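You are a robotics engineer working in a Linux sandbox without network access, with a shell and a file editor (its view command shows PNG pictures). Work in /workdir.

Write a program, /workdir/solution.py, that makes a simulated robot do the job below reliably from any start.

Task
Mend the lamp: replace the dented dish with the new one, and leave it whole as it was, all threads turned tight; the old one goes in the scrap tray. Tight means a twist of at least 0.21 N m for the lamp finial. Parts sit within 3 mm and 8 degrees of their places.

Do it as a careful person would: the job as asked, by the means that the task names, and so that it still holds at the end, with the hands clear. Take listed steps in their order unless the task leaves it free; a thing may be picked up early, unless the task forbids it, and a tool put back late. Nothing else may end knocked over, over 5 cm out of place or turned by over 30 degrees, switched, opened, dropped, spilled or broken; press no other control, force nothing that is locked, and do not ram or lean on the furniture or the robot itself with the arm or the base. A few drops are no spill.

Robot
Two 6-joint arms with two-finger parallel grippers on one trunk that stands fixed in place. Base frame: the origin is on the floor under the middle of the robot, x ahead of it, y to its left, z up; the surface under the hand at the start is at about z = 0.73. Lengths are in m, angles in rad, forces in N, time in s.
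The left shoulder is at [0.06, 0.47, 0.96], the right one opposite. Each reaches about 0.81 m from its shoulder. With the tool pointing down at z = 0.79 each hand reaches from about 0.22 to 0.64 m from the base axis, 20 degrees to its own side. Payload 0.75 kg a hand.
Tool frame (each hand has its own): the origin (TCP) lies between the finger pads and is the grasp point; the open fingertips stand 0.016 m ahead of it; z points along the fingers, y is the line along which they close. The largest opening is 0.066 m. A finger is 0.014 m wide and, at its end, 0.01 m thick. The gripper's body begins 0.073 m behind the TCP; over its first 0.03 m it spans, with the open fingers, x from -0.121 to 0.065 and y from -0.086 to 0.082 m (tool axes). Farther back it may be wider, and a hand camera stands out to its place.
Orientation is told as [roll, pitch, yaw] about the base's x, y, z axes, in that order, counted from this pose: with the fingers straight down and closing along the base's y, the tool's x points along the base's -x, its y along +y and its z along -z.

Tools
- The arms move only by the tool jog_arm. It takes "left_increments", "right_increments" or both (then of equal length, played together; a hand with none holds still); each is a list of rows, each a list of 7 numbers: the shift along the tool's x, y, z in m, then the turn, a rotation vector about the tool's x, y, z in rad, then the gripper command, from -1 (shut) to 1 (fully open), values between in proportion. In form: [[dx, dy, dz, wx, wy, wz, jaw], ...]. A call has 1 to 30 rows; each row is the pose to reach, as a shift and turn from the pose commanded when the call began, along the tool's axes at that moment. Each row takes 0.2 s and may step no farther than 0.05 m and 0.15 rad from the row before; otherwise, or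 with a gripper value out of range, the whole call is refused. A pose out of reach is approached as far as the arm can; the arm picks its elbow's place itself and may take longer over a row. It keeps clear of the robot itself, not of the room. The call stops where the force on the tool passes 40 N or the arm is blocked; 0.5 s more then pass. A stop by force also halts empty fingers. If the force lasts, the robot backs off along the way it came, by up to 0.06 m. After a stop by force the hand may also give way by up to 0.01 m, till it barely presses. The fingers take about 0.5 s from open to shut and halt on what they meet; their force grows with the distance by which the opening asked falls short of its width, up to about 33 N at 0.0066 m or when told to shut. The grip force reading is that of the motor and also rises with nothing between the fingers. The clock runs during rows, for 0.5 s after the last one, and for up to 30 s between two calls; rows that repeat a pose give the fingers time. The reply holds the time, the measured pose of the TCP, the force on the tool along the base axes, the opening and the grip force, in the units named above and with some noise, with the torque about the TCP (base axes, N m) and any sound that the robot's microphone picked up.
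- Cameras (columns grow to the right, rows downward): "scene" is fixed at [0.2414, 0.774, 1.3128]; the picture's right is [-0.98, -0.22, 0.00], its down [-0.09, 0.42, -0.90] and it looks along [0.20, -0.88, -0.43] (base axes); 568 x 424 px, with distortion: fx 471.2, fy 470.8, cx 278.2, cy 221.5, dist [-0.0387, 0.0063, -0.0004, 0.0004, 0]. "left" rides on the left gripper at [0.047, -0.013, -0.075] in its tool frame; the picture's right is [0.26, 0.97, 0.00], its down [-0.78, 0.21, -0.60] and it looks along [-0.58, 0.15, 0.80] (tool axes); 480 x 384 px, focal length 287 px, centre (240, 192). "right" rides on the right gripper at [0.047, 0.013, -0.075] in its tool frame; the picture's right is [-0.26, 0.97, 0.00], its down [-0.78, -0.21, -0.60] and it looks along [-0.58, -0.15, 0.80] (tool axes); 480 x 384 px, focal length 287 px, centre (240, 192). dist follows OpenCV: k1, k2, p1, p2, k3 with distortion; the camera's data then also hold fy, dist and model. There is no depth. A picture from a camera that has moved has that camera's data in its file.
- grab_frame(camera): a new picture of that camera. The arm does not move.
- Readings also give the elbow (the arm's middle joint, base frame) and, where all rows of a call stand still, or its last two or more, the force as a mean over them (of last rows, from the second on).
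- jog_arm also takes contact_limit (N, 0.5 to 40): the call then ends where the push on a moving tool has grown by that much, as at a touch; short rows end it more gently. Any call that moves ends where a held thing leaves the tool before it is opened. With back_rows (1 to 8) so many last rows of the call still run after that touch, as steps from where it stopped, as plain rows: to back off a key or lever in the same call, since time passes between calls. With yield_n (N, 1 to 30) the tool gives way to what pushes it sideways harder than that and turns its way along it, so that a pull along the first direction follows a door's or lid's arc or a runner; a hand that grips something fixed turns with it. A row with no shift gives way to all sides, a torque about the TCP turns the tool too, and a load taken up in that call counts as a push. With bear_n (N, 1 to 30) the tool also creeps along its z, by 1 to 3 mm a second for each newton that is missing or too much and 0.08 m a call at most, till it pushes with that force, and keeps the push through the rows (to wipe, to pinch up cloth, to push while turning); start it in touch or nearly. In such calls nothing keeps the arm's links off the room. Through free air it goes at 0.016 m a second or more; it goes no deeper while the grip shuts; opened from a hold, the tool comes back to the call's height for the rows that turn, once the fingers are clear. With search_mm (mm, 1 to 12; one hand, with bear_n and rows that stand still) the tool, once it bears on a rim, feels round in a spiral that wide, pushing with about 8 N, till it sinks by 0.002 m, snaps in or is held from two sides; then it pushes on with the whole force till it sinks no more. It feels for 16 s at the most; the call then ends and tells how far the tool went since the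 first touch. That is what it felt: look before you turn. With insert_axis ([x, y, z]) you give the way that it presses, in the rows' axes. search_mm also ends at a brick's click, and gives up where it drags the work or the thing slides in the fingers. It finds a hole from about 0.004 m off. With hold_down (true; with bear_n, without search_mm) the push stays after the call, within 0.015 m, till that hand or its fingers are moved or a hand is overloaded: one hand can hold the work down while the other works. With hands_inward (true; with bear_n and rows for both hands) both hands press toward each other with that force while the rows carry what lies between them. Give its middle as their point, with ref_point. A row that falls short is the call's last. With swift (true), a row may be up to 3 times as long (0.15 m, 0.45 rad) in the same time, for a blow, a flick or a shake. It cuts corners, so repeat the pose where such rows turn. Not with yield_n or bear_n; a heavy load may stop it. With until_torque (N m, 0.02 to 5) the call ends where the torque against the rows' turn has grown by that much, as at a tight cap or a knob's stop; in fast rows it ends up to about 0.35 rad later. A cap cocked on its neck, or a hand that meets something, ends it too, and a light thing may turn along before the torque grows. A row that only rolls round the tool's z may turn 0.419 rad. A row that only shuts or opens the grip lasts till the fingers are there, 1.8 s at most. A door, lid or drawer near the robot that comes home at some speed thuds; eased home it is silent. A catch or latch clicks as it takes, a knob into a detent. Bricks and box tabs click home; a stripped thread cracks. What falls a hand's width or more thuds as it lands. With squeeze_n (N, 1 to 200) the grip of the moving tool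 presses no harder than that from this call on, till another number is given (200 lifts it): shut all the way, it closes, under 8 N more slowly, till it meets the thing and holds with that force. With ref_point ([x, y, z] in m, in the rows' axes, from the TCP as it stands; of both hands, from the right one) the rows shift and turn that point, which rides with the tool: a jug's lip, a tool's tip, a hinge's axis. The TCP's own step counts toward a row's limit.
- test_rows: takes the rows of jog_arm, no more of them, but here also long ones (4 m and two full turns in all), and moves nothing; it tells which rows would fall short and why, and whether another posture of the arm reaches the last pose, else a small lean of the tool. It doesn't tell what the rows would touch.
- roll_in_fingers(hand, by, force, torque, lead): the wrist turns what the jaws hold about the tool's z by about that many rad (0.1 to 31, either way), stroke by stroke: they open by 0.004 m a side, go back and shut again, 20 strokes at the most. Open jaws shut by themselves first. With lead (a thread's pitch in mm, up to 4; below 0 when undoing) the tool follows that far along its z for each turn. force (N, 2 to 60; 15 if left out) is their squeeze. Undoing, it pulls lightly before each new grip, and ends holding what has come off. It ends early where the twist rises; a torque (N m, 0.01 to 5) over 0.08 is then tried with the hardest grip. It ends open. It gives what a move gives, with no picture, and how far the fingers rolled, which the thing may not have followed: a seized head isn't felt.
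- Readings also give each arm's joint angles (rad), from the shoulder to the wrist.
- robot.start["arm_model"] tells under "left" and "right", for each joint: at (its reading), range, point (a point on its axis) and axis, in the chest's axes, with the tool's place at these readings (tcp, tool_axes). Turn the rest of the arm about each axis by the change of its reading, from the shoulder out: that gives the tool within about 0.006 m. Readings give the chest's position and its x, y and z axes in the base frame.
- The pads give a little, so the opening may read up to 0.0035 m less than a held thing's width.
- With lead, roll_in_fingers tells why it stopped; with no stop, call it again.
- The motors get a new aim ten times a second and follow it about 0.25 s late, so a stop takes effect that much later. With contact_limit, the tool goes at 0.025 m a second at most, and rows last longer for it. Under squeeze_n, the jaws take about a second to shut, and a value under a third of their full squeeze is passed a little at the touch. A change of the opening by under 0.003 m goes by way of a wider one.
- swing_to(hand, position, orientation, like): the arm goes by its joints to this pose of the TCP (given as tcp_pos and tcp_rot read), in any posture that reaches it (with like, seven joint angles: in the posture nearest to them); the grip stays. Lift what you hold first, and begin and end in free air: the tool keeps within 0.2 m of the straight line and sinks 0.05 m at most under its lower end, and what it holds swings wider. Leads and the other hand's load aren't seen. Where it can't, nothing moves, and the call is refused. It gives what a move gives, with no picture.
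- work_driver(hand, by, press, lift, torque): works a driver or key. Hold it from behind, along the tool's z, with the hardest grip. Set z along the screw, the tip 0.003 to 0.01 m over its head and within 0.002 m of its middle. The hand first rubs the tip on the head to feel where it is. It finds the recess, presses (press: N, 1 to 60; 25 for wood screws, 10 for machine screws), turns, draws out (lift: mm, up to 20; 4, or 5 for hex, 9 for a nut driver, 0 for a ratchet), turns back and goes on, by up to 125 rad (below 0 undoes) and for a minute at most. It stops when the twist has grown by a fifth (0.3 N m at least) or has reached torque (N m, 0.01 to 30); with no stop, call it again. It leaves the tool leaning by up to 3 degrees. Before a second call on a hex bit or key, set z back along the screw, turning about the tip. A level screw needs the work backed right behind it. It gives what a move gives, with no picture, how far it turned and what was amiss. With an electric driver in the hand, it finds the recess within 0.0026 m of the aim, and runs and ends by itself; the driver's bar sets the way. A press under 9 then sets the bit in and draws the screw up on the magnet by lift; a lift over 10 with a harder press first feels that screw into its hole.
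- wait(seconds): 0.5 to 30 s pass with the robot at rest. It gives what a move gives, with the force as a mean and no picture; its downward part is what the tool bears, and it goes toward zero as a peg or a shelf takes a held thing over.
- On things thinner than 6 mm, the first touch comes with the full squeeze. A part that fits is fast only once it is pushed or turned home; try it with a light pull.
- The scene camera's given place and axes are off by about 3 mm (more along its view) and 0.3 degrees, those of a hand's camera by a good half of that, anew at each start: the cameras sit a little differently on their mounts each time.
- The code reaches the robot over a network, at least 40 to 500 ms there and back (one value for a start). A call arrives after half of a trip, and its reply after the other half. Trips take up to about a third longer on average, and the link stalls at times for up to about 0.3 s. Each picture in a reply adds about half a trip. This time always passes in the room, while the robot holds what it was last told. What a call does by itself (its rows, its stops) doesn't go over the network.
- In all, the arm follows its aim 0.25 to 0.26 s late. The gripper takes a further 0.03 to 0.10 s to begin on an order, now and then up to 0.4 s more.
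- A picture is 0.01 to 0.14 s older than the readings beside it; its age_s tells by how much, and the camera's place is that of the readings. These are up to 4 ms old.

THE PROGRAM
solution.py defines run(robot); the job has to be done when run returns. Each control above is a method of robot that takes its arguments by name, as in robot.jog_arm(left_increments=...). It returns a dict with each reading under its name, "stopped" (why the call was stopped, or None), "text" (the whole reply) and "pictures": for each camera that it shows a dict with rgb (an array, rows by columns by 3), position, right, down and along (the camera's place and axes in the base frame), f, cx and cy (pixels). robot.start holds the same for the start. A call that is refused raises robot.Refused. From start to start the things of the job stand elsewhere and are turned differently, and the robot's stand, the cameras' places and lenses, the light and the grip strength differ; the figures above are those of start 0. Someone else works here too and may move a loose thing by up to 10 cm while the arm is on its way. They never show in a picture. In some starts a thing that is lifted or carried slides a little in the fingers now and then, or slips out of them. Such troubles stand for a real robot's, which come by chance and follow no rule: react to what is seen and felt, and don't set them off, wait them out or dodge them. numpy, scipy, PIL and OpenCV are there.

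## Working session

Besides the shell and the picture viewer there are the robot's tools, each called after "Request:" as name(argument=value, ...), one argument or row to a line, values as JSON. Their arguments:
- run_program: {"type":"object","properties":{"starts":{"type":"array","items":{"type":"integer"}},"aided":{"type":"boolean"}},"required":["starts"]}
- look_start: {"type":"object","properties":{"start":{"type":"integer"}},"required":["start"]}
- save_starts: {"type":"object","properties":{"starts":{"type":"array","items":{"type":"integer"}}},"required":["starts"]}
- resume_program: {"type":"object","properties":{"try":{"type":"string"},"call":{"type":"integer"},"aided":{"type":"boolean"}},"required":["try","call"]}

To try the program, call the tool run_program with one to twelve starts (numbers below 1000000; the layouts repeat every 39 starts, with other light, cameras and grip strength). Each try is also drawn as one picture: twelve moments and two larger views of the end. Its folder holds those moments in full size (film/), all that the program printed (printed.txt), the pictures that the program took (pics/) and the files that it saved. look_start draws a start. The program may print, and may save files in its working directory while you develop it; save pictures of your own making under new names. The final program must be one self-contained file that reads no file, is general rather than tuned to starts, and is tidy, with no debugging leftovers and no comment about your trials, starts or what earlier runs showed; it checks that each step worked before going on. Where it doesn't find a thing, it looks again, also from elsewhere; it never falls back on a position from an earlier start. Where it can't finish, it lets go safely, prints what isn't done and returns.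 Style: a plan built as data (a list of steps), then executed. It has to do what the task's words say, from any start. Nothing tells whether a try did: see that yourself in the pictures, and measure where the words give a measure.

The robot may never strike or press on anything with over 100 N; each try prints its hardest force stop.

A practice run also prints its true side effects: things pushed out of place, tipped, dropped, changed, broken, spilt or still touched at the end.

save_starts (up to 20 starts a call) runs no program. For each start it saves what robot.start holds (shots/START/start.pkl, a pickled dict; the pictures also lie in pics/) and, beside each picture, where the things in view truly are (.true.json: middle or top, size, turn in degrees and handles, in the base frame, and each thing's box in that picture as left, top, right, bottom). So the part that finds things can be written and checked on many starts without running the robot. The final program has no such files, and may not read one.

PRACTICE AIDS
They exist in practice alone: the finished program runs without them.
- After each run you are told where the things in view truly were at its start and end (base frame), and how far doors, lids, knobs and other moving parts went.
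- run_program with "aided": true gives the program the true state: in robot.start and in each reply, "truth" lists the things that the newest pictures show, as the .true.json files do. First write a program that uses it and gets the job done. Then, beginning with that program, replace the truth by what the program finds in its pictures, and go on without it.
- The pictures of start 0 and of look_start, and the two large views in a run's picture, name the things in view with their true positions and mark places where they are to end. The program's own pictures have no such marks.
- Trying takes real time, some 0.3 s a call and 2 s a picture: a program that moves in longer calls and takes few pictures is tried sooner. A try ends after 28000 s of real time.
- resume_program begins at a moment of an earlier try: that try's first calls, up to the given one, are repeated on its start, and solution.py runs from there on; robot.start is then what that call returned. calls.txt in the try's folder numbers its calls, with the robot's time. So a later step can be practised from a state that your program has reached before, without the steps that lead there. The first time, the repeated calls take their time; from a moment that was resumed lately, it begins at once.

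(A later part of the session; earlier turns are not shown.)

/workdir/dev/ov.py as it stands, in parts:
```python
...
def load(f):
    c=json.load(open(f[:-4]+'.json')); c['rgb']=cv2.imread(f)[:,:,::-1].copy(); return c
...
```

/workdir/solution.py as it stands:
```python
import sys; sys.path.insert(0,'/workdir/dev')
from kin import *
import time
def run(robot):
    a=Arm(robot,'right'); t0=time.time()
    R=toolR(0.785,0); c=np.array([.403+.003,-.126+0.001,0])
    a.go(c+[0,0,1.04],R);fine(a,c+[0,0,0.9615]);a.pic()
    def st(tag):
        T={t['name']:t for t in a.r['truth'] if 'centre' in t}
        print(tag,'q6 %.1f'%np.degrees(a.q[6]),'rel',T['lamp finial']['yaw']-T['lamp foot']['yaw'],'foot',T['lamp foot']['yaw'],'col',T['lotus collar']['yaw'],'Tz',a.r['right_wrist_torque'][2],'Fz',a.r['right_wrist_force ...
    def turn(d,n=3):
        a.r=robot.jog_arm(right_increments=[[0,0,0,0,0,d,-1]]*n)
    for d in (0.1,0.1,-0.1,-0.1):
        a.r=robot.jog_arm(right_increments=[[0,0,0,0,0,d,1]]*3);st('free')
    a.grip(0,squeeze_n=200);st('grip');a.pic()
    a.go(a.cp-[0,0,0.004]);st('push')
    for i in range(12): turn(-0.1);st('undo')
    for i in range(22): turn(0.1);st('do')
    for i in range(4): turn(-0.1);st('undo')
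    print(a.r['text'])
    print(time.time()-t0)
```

```bash
cd /workdir; for d in $(ls -d runs/* | tail -2); do echo $d; grep -v -e "^left" -e "^right" -e "^chest" $d/printed.txt; ls -l --time-style=full-iso $d/solution.py $d/printed.txt; done
```

```text
runs/013_start0
free q6 5.4 rel 0.0 foot -45.0 col -45.0 Tz -0.02 Fz -1.4 z 0.9598 0.066 0.0 
free q6 11.4 rel 0.0 foot -45.0 col -45.0 Tz -0.02 Fz 1.8 z 0.9597 0.066 0.1 
free q6 6.0 rel 0.0 foot -45.0 col -45.0 Tz 0.01 Fz -0.5 z 0.9596 0.066 0.1 
free q6 0.4 rel 0.0 foot -45.0 col -45.0 Tz -0.03 Fz 2.8 z 0.9593 0.066 0.1 
grip q6 0.1 rel 0.0 foot -45.0 col -45.0 Tz 0.0 Fz -0.2 z 0.9592 0.0285 32.4 
push q6 0.1 rel 0.0 foot -45.0 col -45.0 Tz 0.01 Fz 6.8 z 0.9592 0.0285 33.3 
undo q6 -4.5 rel 4.0 foot -45.0 col -45.0 Tz -0.19 Fz 6.9 z 0.9592 0.0285 33.0 
undo q6 -10.4 rel 10.0 foot -45.0 col -45.0 Tz -0.15 Fz 4.3 z 0.9592 0.0285 32.7 
undo q6 -16.5 rel 16.0 foot -45.0 col -45.0 Tz -0.11 Fz 6.2 z 0.9592 0.0285 33.2 
undo q6 -21.9 rel 22.0 foot -45.0 col -45.0 Tz -0.1 Fz 4.7 z 0.9592 0.0285 32.8 
undo q6 -27.8 rel 28.0 foot -45.0 col -45.0 Tz -0.11 Fz 5.8 z 0.9591 0.0285 33.3 
undo q6 -33.5 rel 34.0 foot -45.0 col -45.0 Tz -0.09 Fz 4.3 z 0.9591 0.0285 33.5 
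undo q6 -39.6 rel 40.0 foot -45.0 col -44.0 Tz -0.07 Fz 6.4 z 0.9591 0.0284 33.1 
undo q6 -45.3 rel 45.0 foot -45.0 col -44.0 Tz -0.07 Fz 5.8 z 0.9591 0.0285 33.1 
undo q6 -50.9 rel 51.0 foot -45.0 col -44.0 Tz -0.06 Fz 6.3 z 0.959 0.0284 33.4 
undo q6 -56.9 rel 57.0 foot -45.0 col -44.0 Tz -0.03 Fz 5.5 z 0.959 0.0284 33.0 
undo q6 -62.5 rel 63.0 foot -45.0 col -44.0 Tz -0.09 Fz 5.0 z 0.9589 0.0284 32.8 
undo q6 -68.5 rel 69.0 foot -45.0 col -44.0 Tz -0.05 Fz 6.3 z 0.9588 0.0284 32.5 
do q6 -63.7 rel 64.0 foot -45.0 col -44.0 Tz 0.02 Fz 6.4 z 0.9588 0.0284 32.9 
do q6 -57.9 rel 59.0 foot -45.0 col -44.0 Tz 0.06 Fz 5.6 z 0.9587 0.0284 33.3 
do q6 -52.2 rel 53.0 foot -45.0 col -44.0 Tz 0.05 Fz 5.3 z 0.9586 0.0284 32.6 
do q6 -46.8 rel 48.0 foot -45.0 col -44.0 Tz 0.09 Fz 6.0 z 0.9586 0.0284 33.3 
do q6 -40.9 rel 42.0 foot -45.0 col -45.0 Tz 0.09 Fz 5.0 z 0.9586 0.0285 32.7 
do q6 -35.3 rel 36.0 foot -45.0 col -45.0 Tz 0.08 Fz 5.1 z 0.9585 0.0285 32.3 
do q6 -29.6 rel 31.0 foot -45.0 col -45.0 Tz 0.12 Fz 5.0 z 0.9585 0.0285 33.1 
do q6 -23.7 rel 25.0 foot -45.0 col -45.0 Tz 0.05 Fz 7.9 z 0.9584 0.0285 33.2 
do q6 -18.1 rel 19.0 foot -45.0 col -46.0 Tz 0.1 Fz 5.1 z 0.9584 0.0285 33.4 
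do q6 -12.5 rel 14.0 foot -45.0 col -46.0 Tz 0.2 Fz 6.3 z 0.9584 0.0285 32.6 
do q6 -6.9 rel 9.0 foot -46.0 col -46.0 Tz 0.17 Fz 4.6 z 0.9584 0.0285 33.0 
do q6 -1.5 rel 4.0 foot -46.0 col -46.0 Tz 0.18 Fz 5.4 z 0.9584 0.0285 33.1 
do q6 4.1 rel 0.0 foot -46.0 col -46.0 Tz 0.26 Fz 4.0 z 0.9583 0.0285 32.6 
do q6 9.8 rel -2.0 foot -46.0 col -46.0 Tz 0.26 Fz 2.6 z 0.9581 0.0284 32.7 
do q6 15.1 rel -6.0 foot -46.0 col -46.0 Tz 0.35 Fz 2.6 z 0.9581 0.0284 33.4 
do q6 20.7 rel -8.0 foot -46.0 col -46.0 Tz 0.36 Fz 4.0 z 0.9579 0.0281 33.4 
do q6 26.8 rel -8.0 foot -46.0 col -47.0 Tz 0.29 Fz 6.3 z 0.9578 0.028 33.5 
do q6 32.4 rel -9.0 foot -46.0 col -47.0 Tz 0.35 Fz 5.9 z 0.9576 0.028 32.3 
do q6 38.3 rel -9.0 foot -46.0 col -47.0 Tz 0.29 Fz 2.2 z 0.9576 0.0282 33.3 
do q6 43.7 rel -10.0 foot -46.0 col -47.0 Tz 0.34 Fz 2.5 z 0.9577 0.028 33.2 
do q6 48.8 rel -10.0 foot -47.0 col -47.0 Tz 0.38 Fz 8.5 z 0.9576 0.028 33.4 
do q6 55.4 rel -10.0 foot -47.0 col -48.0 Tz 0.35 Fz 3.3 z 0.9575 0.0281 33.1 
undo q6 54.2 rel -10.0 foot -47.0 col -48.0 Tz -0.31 Fz 6.9 z 0.9574 0.0281 33.2 
undo q6 47.7 rel -10.0 foot -47.0 col -48.0 Tz -0.22 Fz 4.1 z 0.9573 0.028 33.3 
undo q6 42.8 rel -10.0 foot -47.0 col -47.0 Tz -0.37 Fz 5.6 z 0.9572 0.0281 33.2 
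undo q6 37.0 rel -9.0 foot -46.0 col -47.0 Tz -0.34 Fz 1.9 z 0.9571 0.0281 33.5 
time_s: 71.7
122.31839323043823
-rw-r--r-- 1 agent agent 4360 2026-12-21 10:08:56.308134138 +0000 runs/013_start0/printed.txt
-rw-r--r-- 1 agent agent 1089 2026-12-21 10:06:52.350152719 +0000 runs/013_start0/solution.py
runs/013_start39
free q6 5.7 rel 0.0 foot -45.0 col -45.0 Tz 0.04 Fz 2.5 z 0.9579 0.0659 0.0 
free q6 11.1 rel 0.0 foot -45.0 col -45.0 Tz -0.03 Fz 0.7 z 0.9578 0.0659 0.0 
free q6 6.1 rel 0.0 foot -45.0 col -45.0 Tz -0.05 Fz -0.9 z 0.9578 0.0659 0.0 
free q6 0.0 rel 0.0 foot -45.0 col -45.0 Tz -0.03 Fz -1.5 z 0.9578 0.0659 0.0 
grip q6 -0.1 rel 0.0 foot -45.0 col -45.0 Tz 0.02 Fz 0.8 z 0.9578 0.0283 33.3 
push q6 -0.1 rel 0.0 foot -45.0 col -45.0 Tz -0.03 Fz 7.8 z 0.9579 0.0283 33.2 
undo q6 -4.4 rel 4.0 foot -45.0 col -45.0 Tz -0.22 Fz 7.6 z 0.9579 0.0283 32.5 
undo q6 -10.3 rel 10.0 foot -45.0 col -45.0 Tz -0.15 Fz 10.1 z 0.9579 0.0283 33.0 
undo q6 -16.3 rel 16.0 foot -45.0 col -45.0 Tz -0.14 Fz 7.4 z 0.9579 0.0283 33.1 
undo q6 -21.9 rel 22.0 foot -45.0 col -45.0 Tz -0.11 Fz 6.6 z 0.9579 0.0283 33.1 
undo q6 -27.6 rel 28.0 foot -45.0 col -45.0 Tz -0.15 Fz 5.9 z 0.9578 0.028 33.3 
undo q6 -33.8 rel 34.0 foot -45.0 col -44.0 Tz -0.13 Fz 1.4 z 0.9579 0.028 32.9 
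undo q6 -39.5 rel 40.0 foot -45.0 col -44.0 Tz -0.07 Fz 4.3 z 0.9578 0.028 33.2 
undo q6 -45.1 rel 45.0 foot -45.0 col -44.0 Tz -0.04 Fz 6.1 z 0.9578 0.028 33.3 
undo q6 -51.0 rel 51.0 foot -45.0 col -44.0 Tz -0.05 Fz 7.4 z 0.9578 0.0279 33.2 
undo q6 -56.7 rel 57.0 foot -45.0 col -44.0 Tz -0.07 Fz 1.1 z 0.9578 0.0279 32.5 
undo q6 -62.6 rel 63.0 foot -45.0 col -44.0 Tz -0.05 Fz 5.9 z 0.9577 0.0279 33.4 
undo q6 -68.5 rel 69.0 foot -45.0 col -44.0 Tz -0.06 Fz 5.1 z 0.9577 0.0279 33.2 
do q6 -64.0 rel 64.0 foot -45.0 col -44.0 Tz 0.06 Fz 2.5 z 0.9577 0.0279 33.3 
do q6 -58.0 rel 59.0 foot -45.0 col -44.0 Tz 0.06 Fz 1.9 z 0.9576 0.0279 32.9 
do q6 -52.3 rel 53.0 foot -45.0 col -44.0 Tz 0.09 Fz 6.3 z 0.9576 0.0279 33.0 
do q6 -46.7 rel 47.0 foot -45.0 col -44.0 Tz 0.09 Fz 1.6 z 0.9576 0.028 32.5 
do q6 -41.3 rel 43.0 foot -46.0 col -45.0 Tz 0.07 Fz 2.0 z 0.9573 0.028 33.0 
do q6 -35.1 rel 38.0 foot -47.0 col -46.0 Tz 0.08 Fz 3.7 z 0.9572 0.028 33.1 
do q6 -29.8 rel 33.0 foot -47.0 col -46.0 Tz 0.13 Fz 0.5 z 0.9572 0.028 32.7 
do q6 -24.1 rel 27.0 foot -47.0 col -47.0 Tz 0.1 Fz 0.3 z 0.9571 0.0283 32.2 
do q6 -18.6 rel 22.0 foot -47.0 col -47.0 Tz 0.12 Fz 4.1 z 0.9571 0.0283 33.2 
do q6 -12.6 rel 16.0 foot -47.0 col -47.0 Tz 0.16 Fz 4.2 z 0.9571 0.0283 32.5 
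do q6 -7.0 rel 10.0 foot -47.0 col -47.0 Tz 0.21 Fz 4.8 z 0.957 0.0283 32.6 
do q6 -1.7 rel 6.0 foot -48.0 col -47.0 Tz 0.21 Fz 5.3 z 0.957 0.0283 32.6 
do q6 4.0 rel 0.0 foot -48.0 col -47.0 Tz 0.23 Fz 4.8 z 0.957 0.0283 32.8 
do q6 9.7 rel -4.0 foot -48.0 col -47.0 Tz 0.29 Fz 5.9 z 0.9569 0.0283 33.0 
do q6 15.4 rel -7.0 foot -48.0 col -48.0 Tz 0.3 Fz 1.7 z 0.9569 0.0285 32.8 
do q6 20.6 rel -9.0 foot -48.0 col -48.0 Tz 0.32 Fz 2.6 z 0.9569 0.0285 33.0 
do q6 26.5 rel -12.0 foot -48.0 col -48.0 Tz 0.36 Fz 1.3 z 0.9568 0.0284 32.5 
do q6 32.0 rel -12.0 foot -49.0 col -49.0 Tz 0.35 Fz 1.0 z 0.9567 0.0285 33.2 
do q6 37.8 rel -13.0 foot -49.0 col -49.0 Tz 0.35 Fz 7.9 z 0.9565 0.0284 32.7 
do q6 43.8 rel -13.0 foot -50.0 col -50.0 Tz 0.32 Fz 4.4 z 0.9565 0.0284 33.7 
do q6 49.3 rel -13.0 foot -50.0 col -50.0 Tz 0.31 Fz 6.3 z 0.9564 0.0284 32.9 
do q6 54.5 rel -14.0 foot -51.0 col -51.0 Tz 0.4 Fz 3.2 z 0.9563 0.0284 33.2 
undo q6 53.1 rel -13.0 foot -51.0 col -51.0 Tz -0.27 Fz 7.2 z 0.9562 0.0284 33.1 
undo q6 47.9 rel -12.0 foot -51.0 col -51.0 Tz -0.36 Fz 7.1 z 0.9562 0.0284 33.0 
undo q6 42.3 rel -10.0 foot -50.0 col -50.0 Tz -0.32 Fz 7.8 z 0.9561 0.0284 33.2 
undo q6 36.2 rel -4.0 foot -50.0 col -50.0 Tz -0.26 Fz 0.3 z 0.9562 0.0284 33.2 
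time_s: 55.6
97.12209391593933
-rw-r--r-- 1 agent agent 4368 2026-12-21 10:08:31.084134138 +0000 runs/013_start39/printed.txt
-rw-r--r-- 1 agent agent 1089 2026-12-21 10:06:52.571726253 +0000 runs/013_start39/solution.py
```

```bash
cd /workdir; ls; ls runs dev; cat dev/kin.py; cat dev/ov.py dev/sheet.py dev/pp.sh dev/reach.py
```

```text
dev
pics
runs
shots
solution.py
start0
dev:
__pycache__
kin.py
ov.py
pp.sh
reach.py
s.png
sheet.py
sheet0.png
sheet1.png
sheet2.png
sheet3.png
survey.py

runs:
002_start1
004_start0
005_start0
006_start0
007_start0
008_start0
009_start0
010_start0
011_start0
012_start0
013_start0
013_start39
import numpy as np
from scipy.spatial.transform import Rotation as Rot
R0=np.diag([-1.,1,-1])
def rpy2R(o): return Rot.from_euler('xyz',o).as_matrix()@R0
def R2rpy(R): return Rot.from_matrix(R@R0).as_euler('xyz')
def rv(v): return Rot.from_rotvec(v).as_matrix()
def lg(R): return Rot.from_matrix(R).as_rotvec()
def toolR(heading,tilt,spin=0.0):
    """tilt from straight down toward heading"""
    return rv([0,0,heading])@rv([0,-tilt,0])@R0@rv([0,0,spin])
class Kin:
    def __init__(s,start,side):
        m=start['arm_model'][side]; s.at=np.array(m['at']); s.rng=np.array(m['range'])
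        c=np.array(start['chest position']); s.pt=np.array(m['point'])+c; s.ax=np.array(m['axis'])
        s.tcp=np.array(m['tcp'])+c; U,_,V=np.linalg.svd(np.array(m['tool_axes']).T); s.R=U@V
        s.sh=s.pt[1]
    def fk(s,q,jac=False):
        R=np.eye(3);t=np.zeros(3);P=[];A=[]
        for i in range(7):
            P.append(R@s.pt[i]+t);A.append(R@s.ax[i])
            if i==2: continue
            Ri=rv(s.ax[i]/np.linalg.norm(s.ax[i])*(q[i]-s.at[i]))
            t=R@(s.pt[i]-Ri@s.pt[i])+t;R=R@Ri
        p=R@s.tcp+t
        if jac:
            J=np.array([np.r_[np.cross(a,p-x),a] for a,x in zip(A,P)]).T
            return p,R@s.R,J,np.array(P)
        return p,R@s.R
    def ik(s,p,R,q):
        q=np.array(q,float)
        for _ in range(100):
            p0,Rr,J,_=s.fk(q,True); e=np.r_[p-p0,lg(R@Rr.T)*0.2]; J=J.copy();J[3:]*=0.2
            if np.linalg.norm(e)<1e-5: break
            dq=J.T@np.linalg.solve(J@J.T+1e-4*np.eye(6),e); dq*=min(1,0.3/np.abs(dq).max())
            q=np.clip(q+dq,s.rng[:,0],s.rng[:,1])
        return q,np.linalg.norm(e)
class Arm:
    def __init__(s,robot,side):
        s.robot=robot;s.side=side;s.kin=Kin(robot.start if 'arm_model' in robot.start else __import__('pickle').load(open('/workdir/shots/0/start.pkl','rb')),side);s.r=robot.start;s.jaw=1.0
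        s.cp=s.p.copy();s.cR=s.R.copy()
    p=property(lambda s:np.array(s.r[s.side+'_tcp_pos']))
    R=property(lambda s:rpy2R(s.r[s.side+'_tcp_rot']))
    q=property(lambda s:np.array(s.r[s.side+'_joint angles']))
    def show(s,tag=''):
        r=s.r;h=s.side
        print(tag,h[0],'t',r['time_s'],'p',r[h+'_tcp_pos'],'err',((s.p-s.cp)*1000).round(1),np.degrees(lg(s.R@s.cR.T)).round(1),'F',r[h+'_wrist_force'],'T',r[h+'_wrist_torque'],'w',r[h+'_width'],r[h+'_grasp_force'],'stop',r['stopped'])
    def go(s,p,R=None,jaw=None,step=0.03,turn=0.1,hold=0,**kw):
        R=s.cR if R is None else R; p=np.array(p,float)
        if jaw is not None: s.jaw=jaw
        if np.linalg.norm(lg(s.cR.T@R))>0.8:
            q=s.q.copy();q[6]=0;best=None
            for q6 in(-2,0,2):
                q[6]=q6;qq,e=s.kin.ik(p,R,q)
                if best is None or e<best[1]-1e-4: best=qq,e
            d6=(best[0][6]-s.q[6])*(1 if s.side=='right' else -1)
            if abs(d6)>1.2: s.roll(d6)
        while True:
            d=s.cR.T@(p-s.cp);w=lg(s.cR.T@R)
            n=max(1,int(np.ceil(max(np.linalg.norm(d)/step,np.linalg.norm(w)/turn)-1e-9)))
            m=min(n,30-hold)
            rows=[[*(d*k/n),*(w*k/n),s.jaw] for k in range(1,m+1)]
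            rows+=[rows[-1]]*hold
            s.r=s.robot.jog_arm(**{s.side+'_increments':[[float(x) for x in r] for r in rows]},**kw)
            if s.r['stopped']:
                s.cp=s.p.copy();s.cR=s.R.copy()
                if not kw: s.show('STOP');raise RuntimeError('stopped')
                return s.r
            s.cp=s.cp+s.cR@d*m/n;s.cR=s.cR@rv(w*m/n)
            if np.linalg.norm(s.p-s.cp)>0.025 or np.linalg.norm(lg(s.R@s.cR.T))>0.1:
                s.show('DIVERGED');print(s.r['text']);raise RuntimeError('diverged')
            if m==n: return s.r
    def roll(s,ang,dz=0,rate=0.4,**kw):
        n=int(np.ceil(abs(ang)/rate))
        rows=[[0,0,dz*k/n,0,0,ang*k/n,s.jaw] for k in range(1,n+1)]
        s.r=s.robot.jog_arm(**{s.side+'_increments':rows},**kw)
        if s.r['stopped']: s.cp=s.p.copy();s.cR=s.R.copy()
        else: s.cp=s.cp+s.cR[:,2]*dz;s.cR=s.cR@rv([0,0,ang])
    def grip(s,w,**kw):
        s.jaw=float(np.clip(w/0.033-1,-1,1))
        s.r=s.robot.jog_arm(**{s.side+'_increments':[[0,0,0,0,0,0,s.jaw]]},**kw)
    def swing(s,p,R):
        s.r=s.robot.swing_to(hand=s.side,position=list(map(float,p)),orientation=list(map(float,R2rpy(R))))
        s.cp=np.array(p,float);s.cR=R
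    def pic(s):
        return s.robot.grab_frame(camera=s.side)['pictures'][s.side]
def tr(robot,names=None,cam='scene',r=None):
    r=r or robot.grab_frame(camera=cam)
    for t in r['truth']:
        if 'centre' in t and (names is None and t['name'] not in('scrap tray','red work board','leaflet') or names and t['name'] in names):
            print('     ',t['name'],t['centre'],'yaw',t['yaw'],'tilt',t['tilt'],{k:v for k,v in t.items() if k not in('name','centre','yaw','tilt','size','foot_top_z','box')} or '')
    return {t['name']:t for t in r['truth'] if 'centre' in t}
def extra(r):
    return [l for l in r['text'].split('\n') if not l.startswith(('left_','right_','chest','time_s','left joints','right joints'))]
import pickle,os
def snap(robot,cam,tag,show=None):
    r=robot.grab_frame(camera=cam)
    os.makedirs('snaps',exist_ok=True); n=len(os.listdir('snaps'))
    pickle.dump(r,open(f'snaps/{n:03d}_{cam}_{tag}.pkl','wb'))
    if show: tr(robot,show,r=r)
    return {t['name']:t for t in r.get('truth',[]) if 'centre' in t}
def fine(a,p,R=None,n=2):
    a.go(p,R)
    for i in range(n):
        e=np.array(p)-a.p
        if np.linalg.norm(e)<0.0007: break
        a.go(a.cp+e)
import json,cv2,numpy as np,sys
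def load(f):
    c=json.load(open(f[:-4]+'.json')); c['rgb']=cv2.imread(f)[:,:,::-1].copy(); return c
def proj(c,P):
    R=np.array([c['right'],c['down'],c['along']]); Q=(np.asarray(P)-c['position'])@R.T
    return Q[...,:2]/Q[...,2:]*c['f']+[c['cx'],c['cy']],Q[...,2]
def circ(x,y,z,r):
    a=np.linspace(0,2*np.pi,80); return np.c_[x+r*np.cos(a),y+r*np.sin(a),np.full(80,z)]
if __name__=='__main__':
  from sheet import sheet
  ims=[]
  for n in ('000_right','000_left','013_right','015_right','021_right','023_right','025_right','033_right'):
    c=load(f'runs/005_start0/pics/{n}.png'); im=c['rgb'][:,:,::-1].copy()
    L=[circ(.403,-.126,z,r) for z,r in ((.745,.058),(.941,.0215),(.956,.0145),(.993,.001))]+[circ(.57,-.162,.785,.014),circ(.57,-.162,.785,.003)]
    B=np.array([[-1,-1],[1,-1],[1,1],[-1,1],[-1,-1]])*[.185,.37]+[.499,-.115]
    L+=[np.linspace(np.r_[B[i],.745],np.r_[B[i+1],.745],100) for i in range(4)]
    for P in L:
        u,z=proj(c,P)
        for p in u[(z>0.02)&(np.abs(u).max(1)<2000)]: cv2.circle(im,tuple(np.round(p).astype(int)),1,(0,255,0),-1)
    ims.append(im)
  sheet(ims,'dev/s.png')
import sys,glob,cv2,numpy as np,os
def sheet(files,out,cols=4,w=480,h=384):
    ims=[]
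    for f in files:
        im=cv2.imread(f) if isinstance(f,str) else f
        im=cv2.resize(im,(w,h),interpolation=cv2.INTER_AREA if im.shape[1]>w else cv2.INTER_CUBIC)
        if isinstance(f,str): cv2.putText(im,os.path.basename(f)[:-4],(3,14),0,0.5,(0,255,255),1)
        ims.append(im)
    while len(ims)%cols: ims.append(ims[0]*0)
    cv2.imwrite(out,np.vstack([np.hstack(ims[i:i+cols]) for i in range(0,len(ims),cols)]))
if __name__=='__main__':
    fs=[f for f in sys.argv[2:] if '/000_' not in f]
    sheet(fs,'/workdir/dev/s.png',int(sys.argv[1]))
#!/bin/bash
cat ${1:-$(ls -d /workdir/runs/* | tail -1)}/printed.txt | cut -c1-230 | tr -s ' ' | awk '/^ (lamp|dent|dish|short|lotus)/{printf "%s",$0;next}{printf "\n%s",$0}' | sed 's/lamp finial/fin/;s/lamp foot/foot/'
import pickle,json,numpy as np
def truth(s):
    T={}
    for c in ('left','right','scene'):
        for t in json.load(open(f'shots/{s}/pics/000_{c}.true.json'))['things']:
            if 'centre' in t: T[t['name']]=t
    return T
if __name__=='__main__':
  for s in range(39):
    T=truth(s); d=pickle.load(open(f'shots/{s}/start.pkl','rb'))
    L=np.array([.06,.47]);R=np.array([.06,-.47])
    f=lambda n,S: np.linalg.norm(np.array(T[n]['centre'][:2])-S) if n in T else np.nan
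    b=np.array(T['red work board']['centre'][:2]) if 'red work board' in T else np.array([np.nan]*2)
    print(s,'lamp R %.3f L %.3f | dish R %.3f | tray R %.3f L %.3f'%(f('lamp foot',R),f('lamp foot',L),f('dish',R),f('scrap tray',R),f('scrap tray',L)),'lamp-board',(np.array(T['lamp foot']['centre'][:2])-b).round(3),'dish-board',(np.array(T['dish']['centre'][:2])-b).round(3), d['left_tcp_pos'],d['right_tcp_pos'], T.get('leaflet',''))
```

View /workdir/start0/pics/000_scene.png

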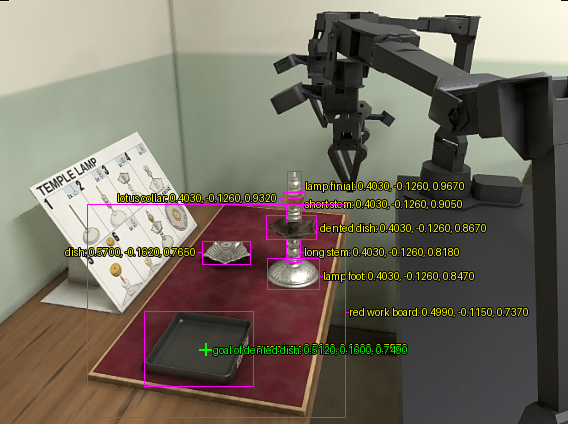

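View /workdir/start0/pics/000_right.png

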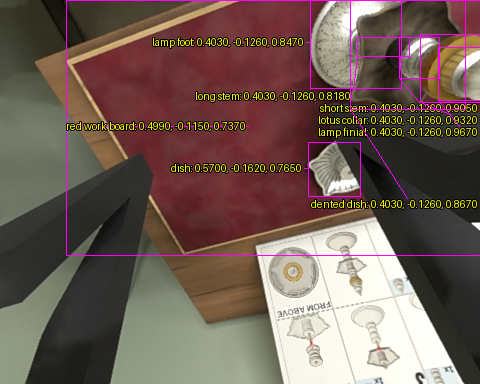

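View /workdir/start0/pics/000_left.png

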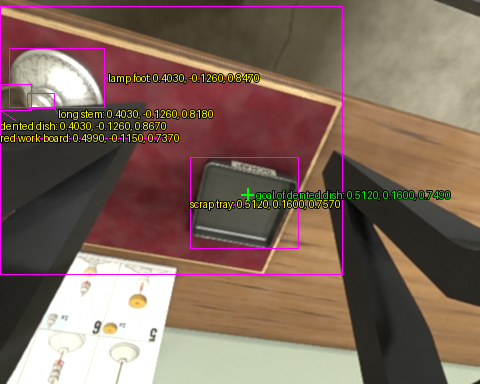

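```bash
cd /workdir; ls runs/009_start0/snaps runs/009_start0/pics runs/005_start0/pics runs/010_start0/pics | grep -v json | tr '\n' ' '; python dev/sheet.py 4 $(ls runs/009_start0/pics/*.png | head -20); cat runs/009_start0/pics/000_right.json | head -50; cat solution.py
```

```text
runs/005_start0/pics: 000_left.png 000_right.png 000_scene.png 003_right.png 006_right.png 008_right.png 011_right.png 013_right.png 015_right.png 021_right.png 023_right.png 025_right.png 029_right.png 033_right.png 034_scene.png  runs/009_start0/pics: 087_right.png 090_right.png 094_right.png 096_right.png 098_right.png 100_right.png 104_right.png 108_right.png 110_right.png 112_right.png 115_right.png 118_right.png 120_right.png 122_right.png 125_right.png 128_right.png 130_right.png 133_right.png 136_right.png 138_right.png 140_right.png 142_right.png 145_right.png 149_right.png 151_right.png 153_right.png  runs/009_start0/snaps: 000_right_fin_up.pkl 001_right_fin_up.pkl 002_right_above_board.pkl 003_right_on_board.pkl 004_right_released.pkl 005_right_over.pkl 006_right_over_lamp.pkl 007_right_around.pkl 008_right_grip.pkl 009_right_lifted.pkl 010_right_above_board.pkl 011_right_on_board.pkl 012_right_released.pkl 013_right_over.pkl 014_right_over_lamp.pkl 015_right_around.pkl 016_right_grip.pkl 017_right_lifted.pkl 018_right_above_board.pkl 019_right_on_board.pkl 020_right_released.pkl 021_right_over.pkl 022_right_over_lamp.pkl 023_right_around.pkl 024_right_grip.pkl 025_right_lifted.pkl  runs/010_start0/pics: 155_right.png 158_left.png 159_left.png 164_left.png 167_left.png 168_right.png 170_left.png 175_left.png 178_left.png 179_right.png import sys; sys.path.insert(0,'/workdir/dev')
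from kin import *
import time
def run(robot):
    a=Arm(robot,'right'); t0=time.time()
    R=toolR(0.785,0); c=np.array([.403+.003,-.126+0.001,0])
    a.go(c+[0,0,1.04],R);fine(a,c+[0,0,0.9615]);a.pic()
    def st(tag):
        T={t['name']:t for t in a.r['truth'] if 'centre' in t}
        print(tag,'q6 %.1f'%np.degrees(a.q[6]),'rel',T['lamp finial']['yaw']-T['lamp foot']['yaw'],'foot',T['lamp foot']['yaw'],'col',T['lotus collar']['yaw'],'Tz',a.r['right_wrist_torque'][2],'Fz',a.r['right_wrist_force'][2],'z',a.p[2],a.r['right_width'],a.r['right_grasp_force'],extra(a.r)or'')
    def turn(d,n=3):
        a.r=robot.jog_arm(right_increments=[[0,0,0,0,0,d,-1]]*n)
    for d in (0.1,0.1,-0.1,-0.1):
        a.r=robot.jog_arm(right_increments=[[0,0,0,0,0,d,1]]*3);st('free')
    a.grip(0,squeeze_n=200);st('grip');a.pic()
    a.go(a.cp-[0,0,0.004]);st('push')
    for i in range(12): turn(-0.1);st('undo')
    for i in range(22): turn(0.1);st('do')
    for i in range(4): turn(-0.1);st('undo')
    print(a.r['text'])
    print(time.time()-t0)cat: runs/009_start0/pics/000_right.json: No such file or directory
```

View /workdir/dev/s.png

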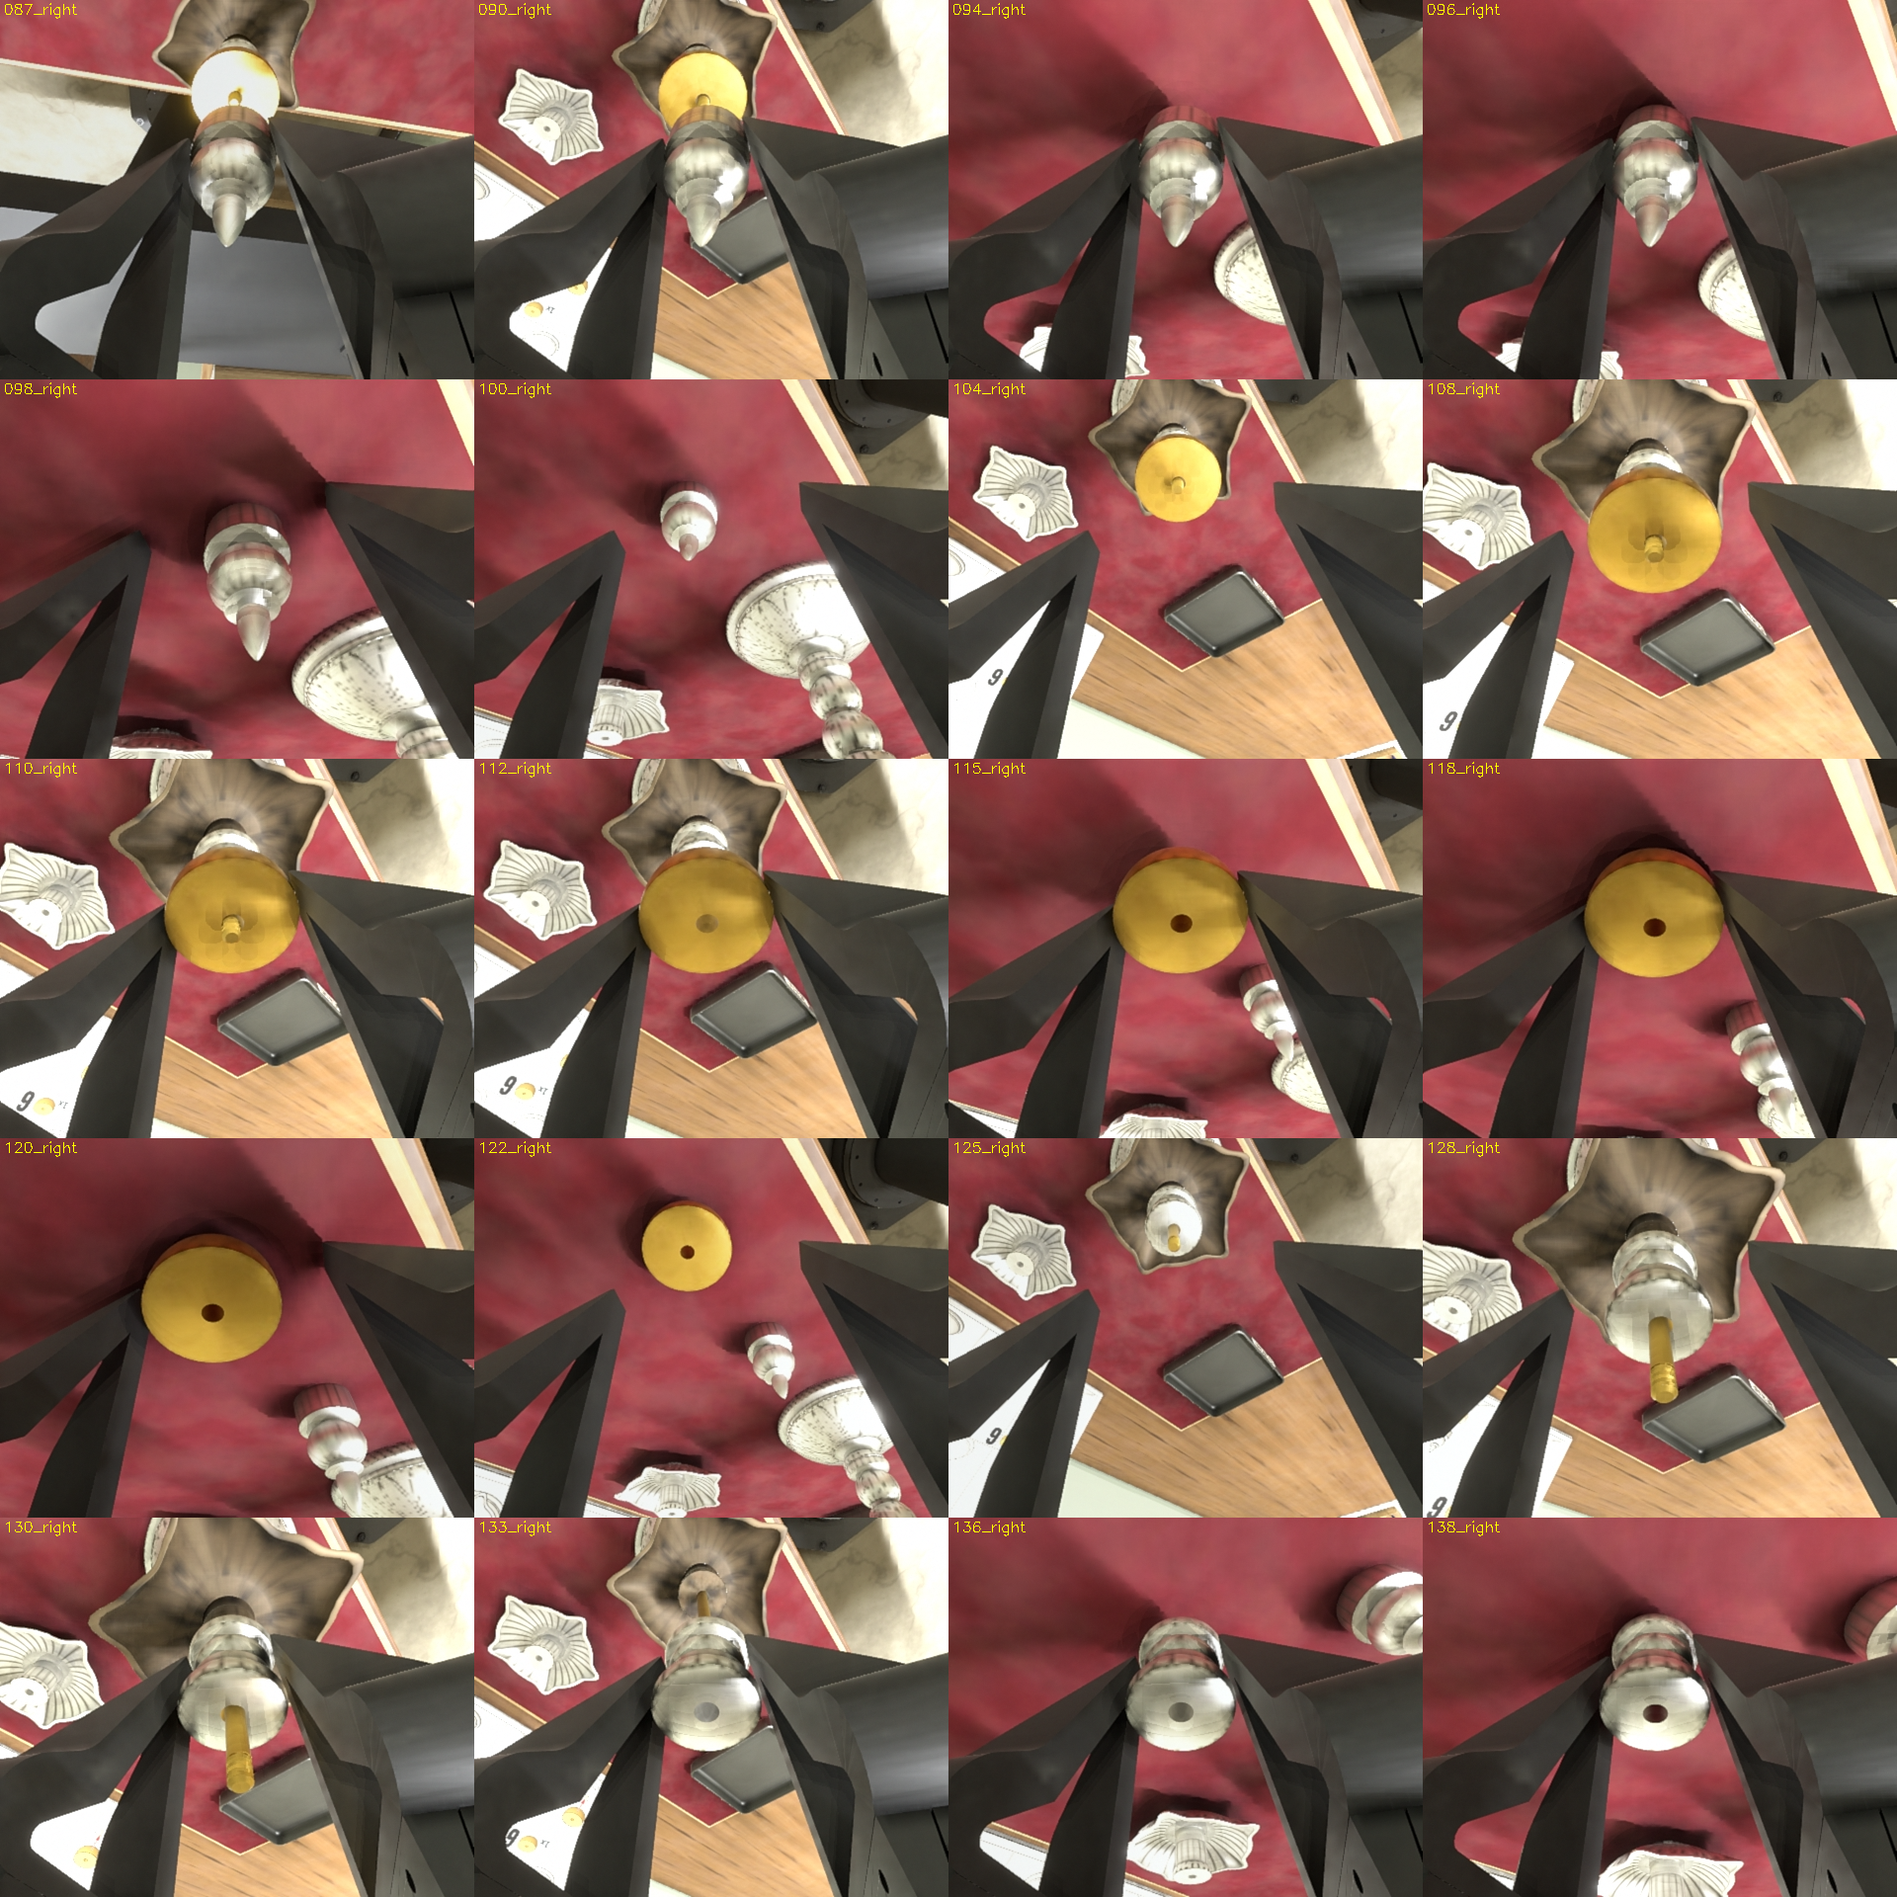

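```bash
cd /workdir; python dev/sheet.py 4 $(ls runs/009_start0/pics/*.png | tail -4) runs/010_start0/pics/{158_left,167_left,168_right,179_right}.png runs/005_start0/pics/{003,006,008,011,013,015,021,023}_right.png; cat runs/009_start0/pics/087_right.json | head -50; python -c "
import pickle
d=pickle.load(open('shots/0/start.pkl','rb'));print(d.keys());print(d['arm_model']['right']);print({k:v for k,v in d['pictures']['right'].items() if k!='rgb'})"
```

```text
{"position": [0.4441, -0.1111, 1.0783], "right": [0.2061, -0.9777, 0.0398], "down": [-0.7839, -0.1406, 0.6048], "along": [-0.5857, -0.1559, -0.7954], "f": 287.0, "cx": 240.0, "cy": 192.0, "age_s": 0.046}dict_keys(['stopped', 'text', 'time_s', 'left_tcp_pos', 'left_tcp_rot', 'left_wrist_force', 'left_wrist_torque', 'left_width', 'left_grasp_force', 'left_joint angles', 'left_elbow', 'right_tcp_pos', 'right_tcp_rot', 'right_wrist_force', 'right_wrist_torque', 'right_width', 'right_grasp_force', 'right_joint angles', 'right_elbow', 'chest position', 'chest axes', 'pictures', 'arm_model'])
{'at': [0.56112, 0.0103, 0.0, 1.52908, -0.00175, 1.6174, 0.55903], 'range': [[-3.05433, 3.05433], [-1.81514, 1.22173], [0.0, 0.0], [0.03491, 3.10669], [-3.05433, 3.05433], [-1.8326, 2.19911], [-3.05433, 3.05433]], 'point': [[0.06, -0.47, -0.048], [0.06, -0.47, 0.0], [0.06, -0.47, 0.0], [0.113, -0.4367, 0.2994], [0.2823, -0.3303, 0.3057], [0.3669, -0.2771, 0.3088], [0.3656, -0.2781, 0.2041]], 'axis': [[0.0, 0.0, 1.0], [-0.5322, 0.8466, 0.0], [0.0, 0.0, 0.0], [-0.5322, 0.8466, 0.0], [0.8462, 0.5319, 0.0315], [-0.5321, 0.8467, -0.0017], [-0.012, -0.0095, -0.9999]], 'slides': [False, False, False, False, False, False, False], 'tcp': [0.3646, -0.279, 0.1091], 'tool_axes': [[-0.9999, -0.0013, 0.0112], [-0.0014, 1.0, -0.0095], [-0.0112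, -0.0095, -0.9999]]}
{'position': array([ 0.3187, -0.2658,  1.1451]), 'right': array([ 0.2545,  0.967 , -0.0115]), 'down': array([ 0.7825, -0.199 ,  0.59  ]), 'along': array([ 0.5682, -0.1592, -0.8073]), 'f': 287.0, 'cx': 240.0, 'cy': 192.0, 'age_s': 0.031}
```

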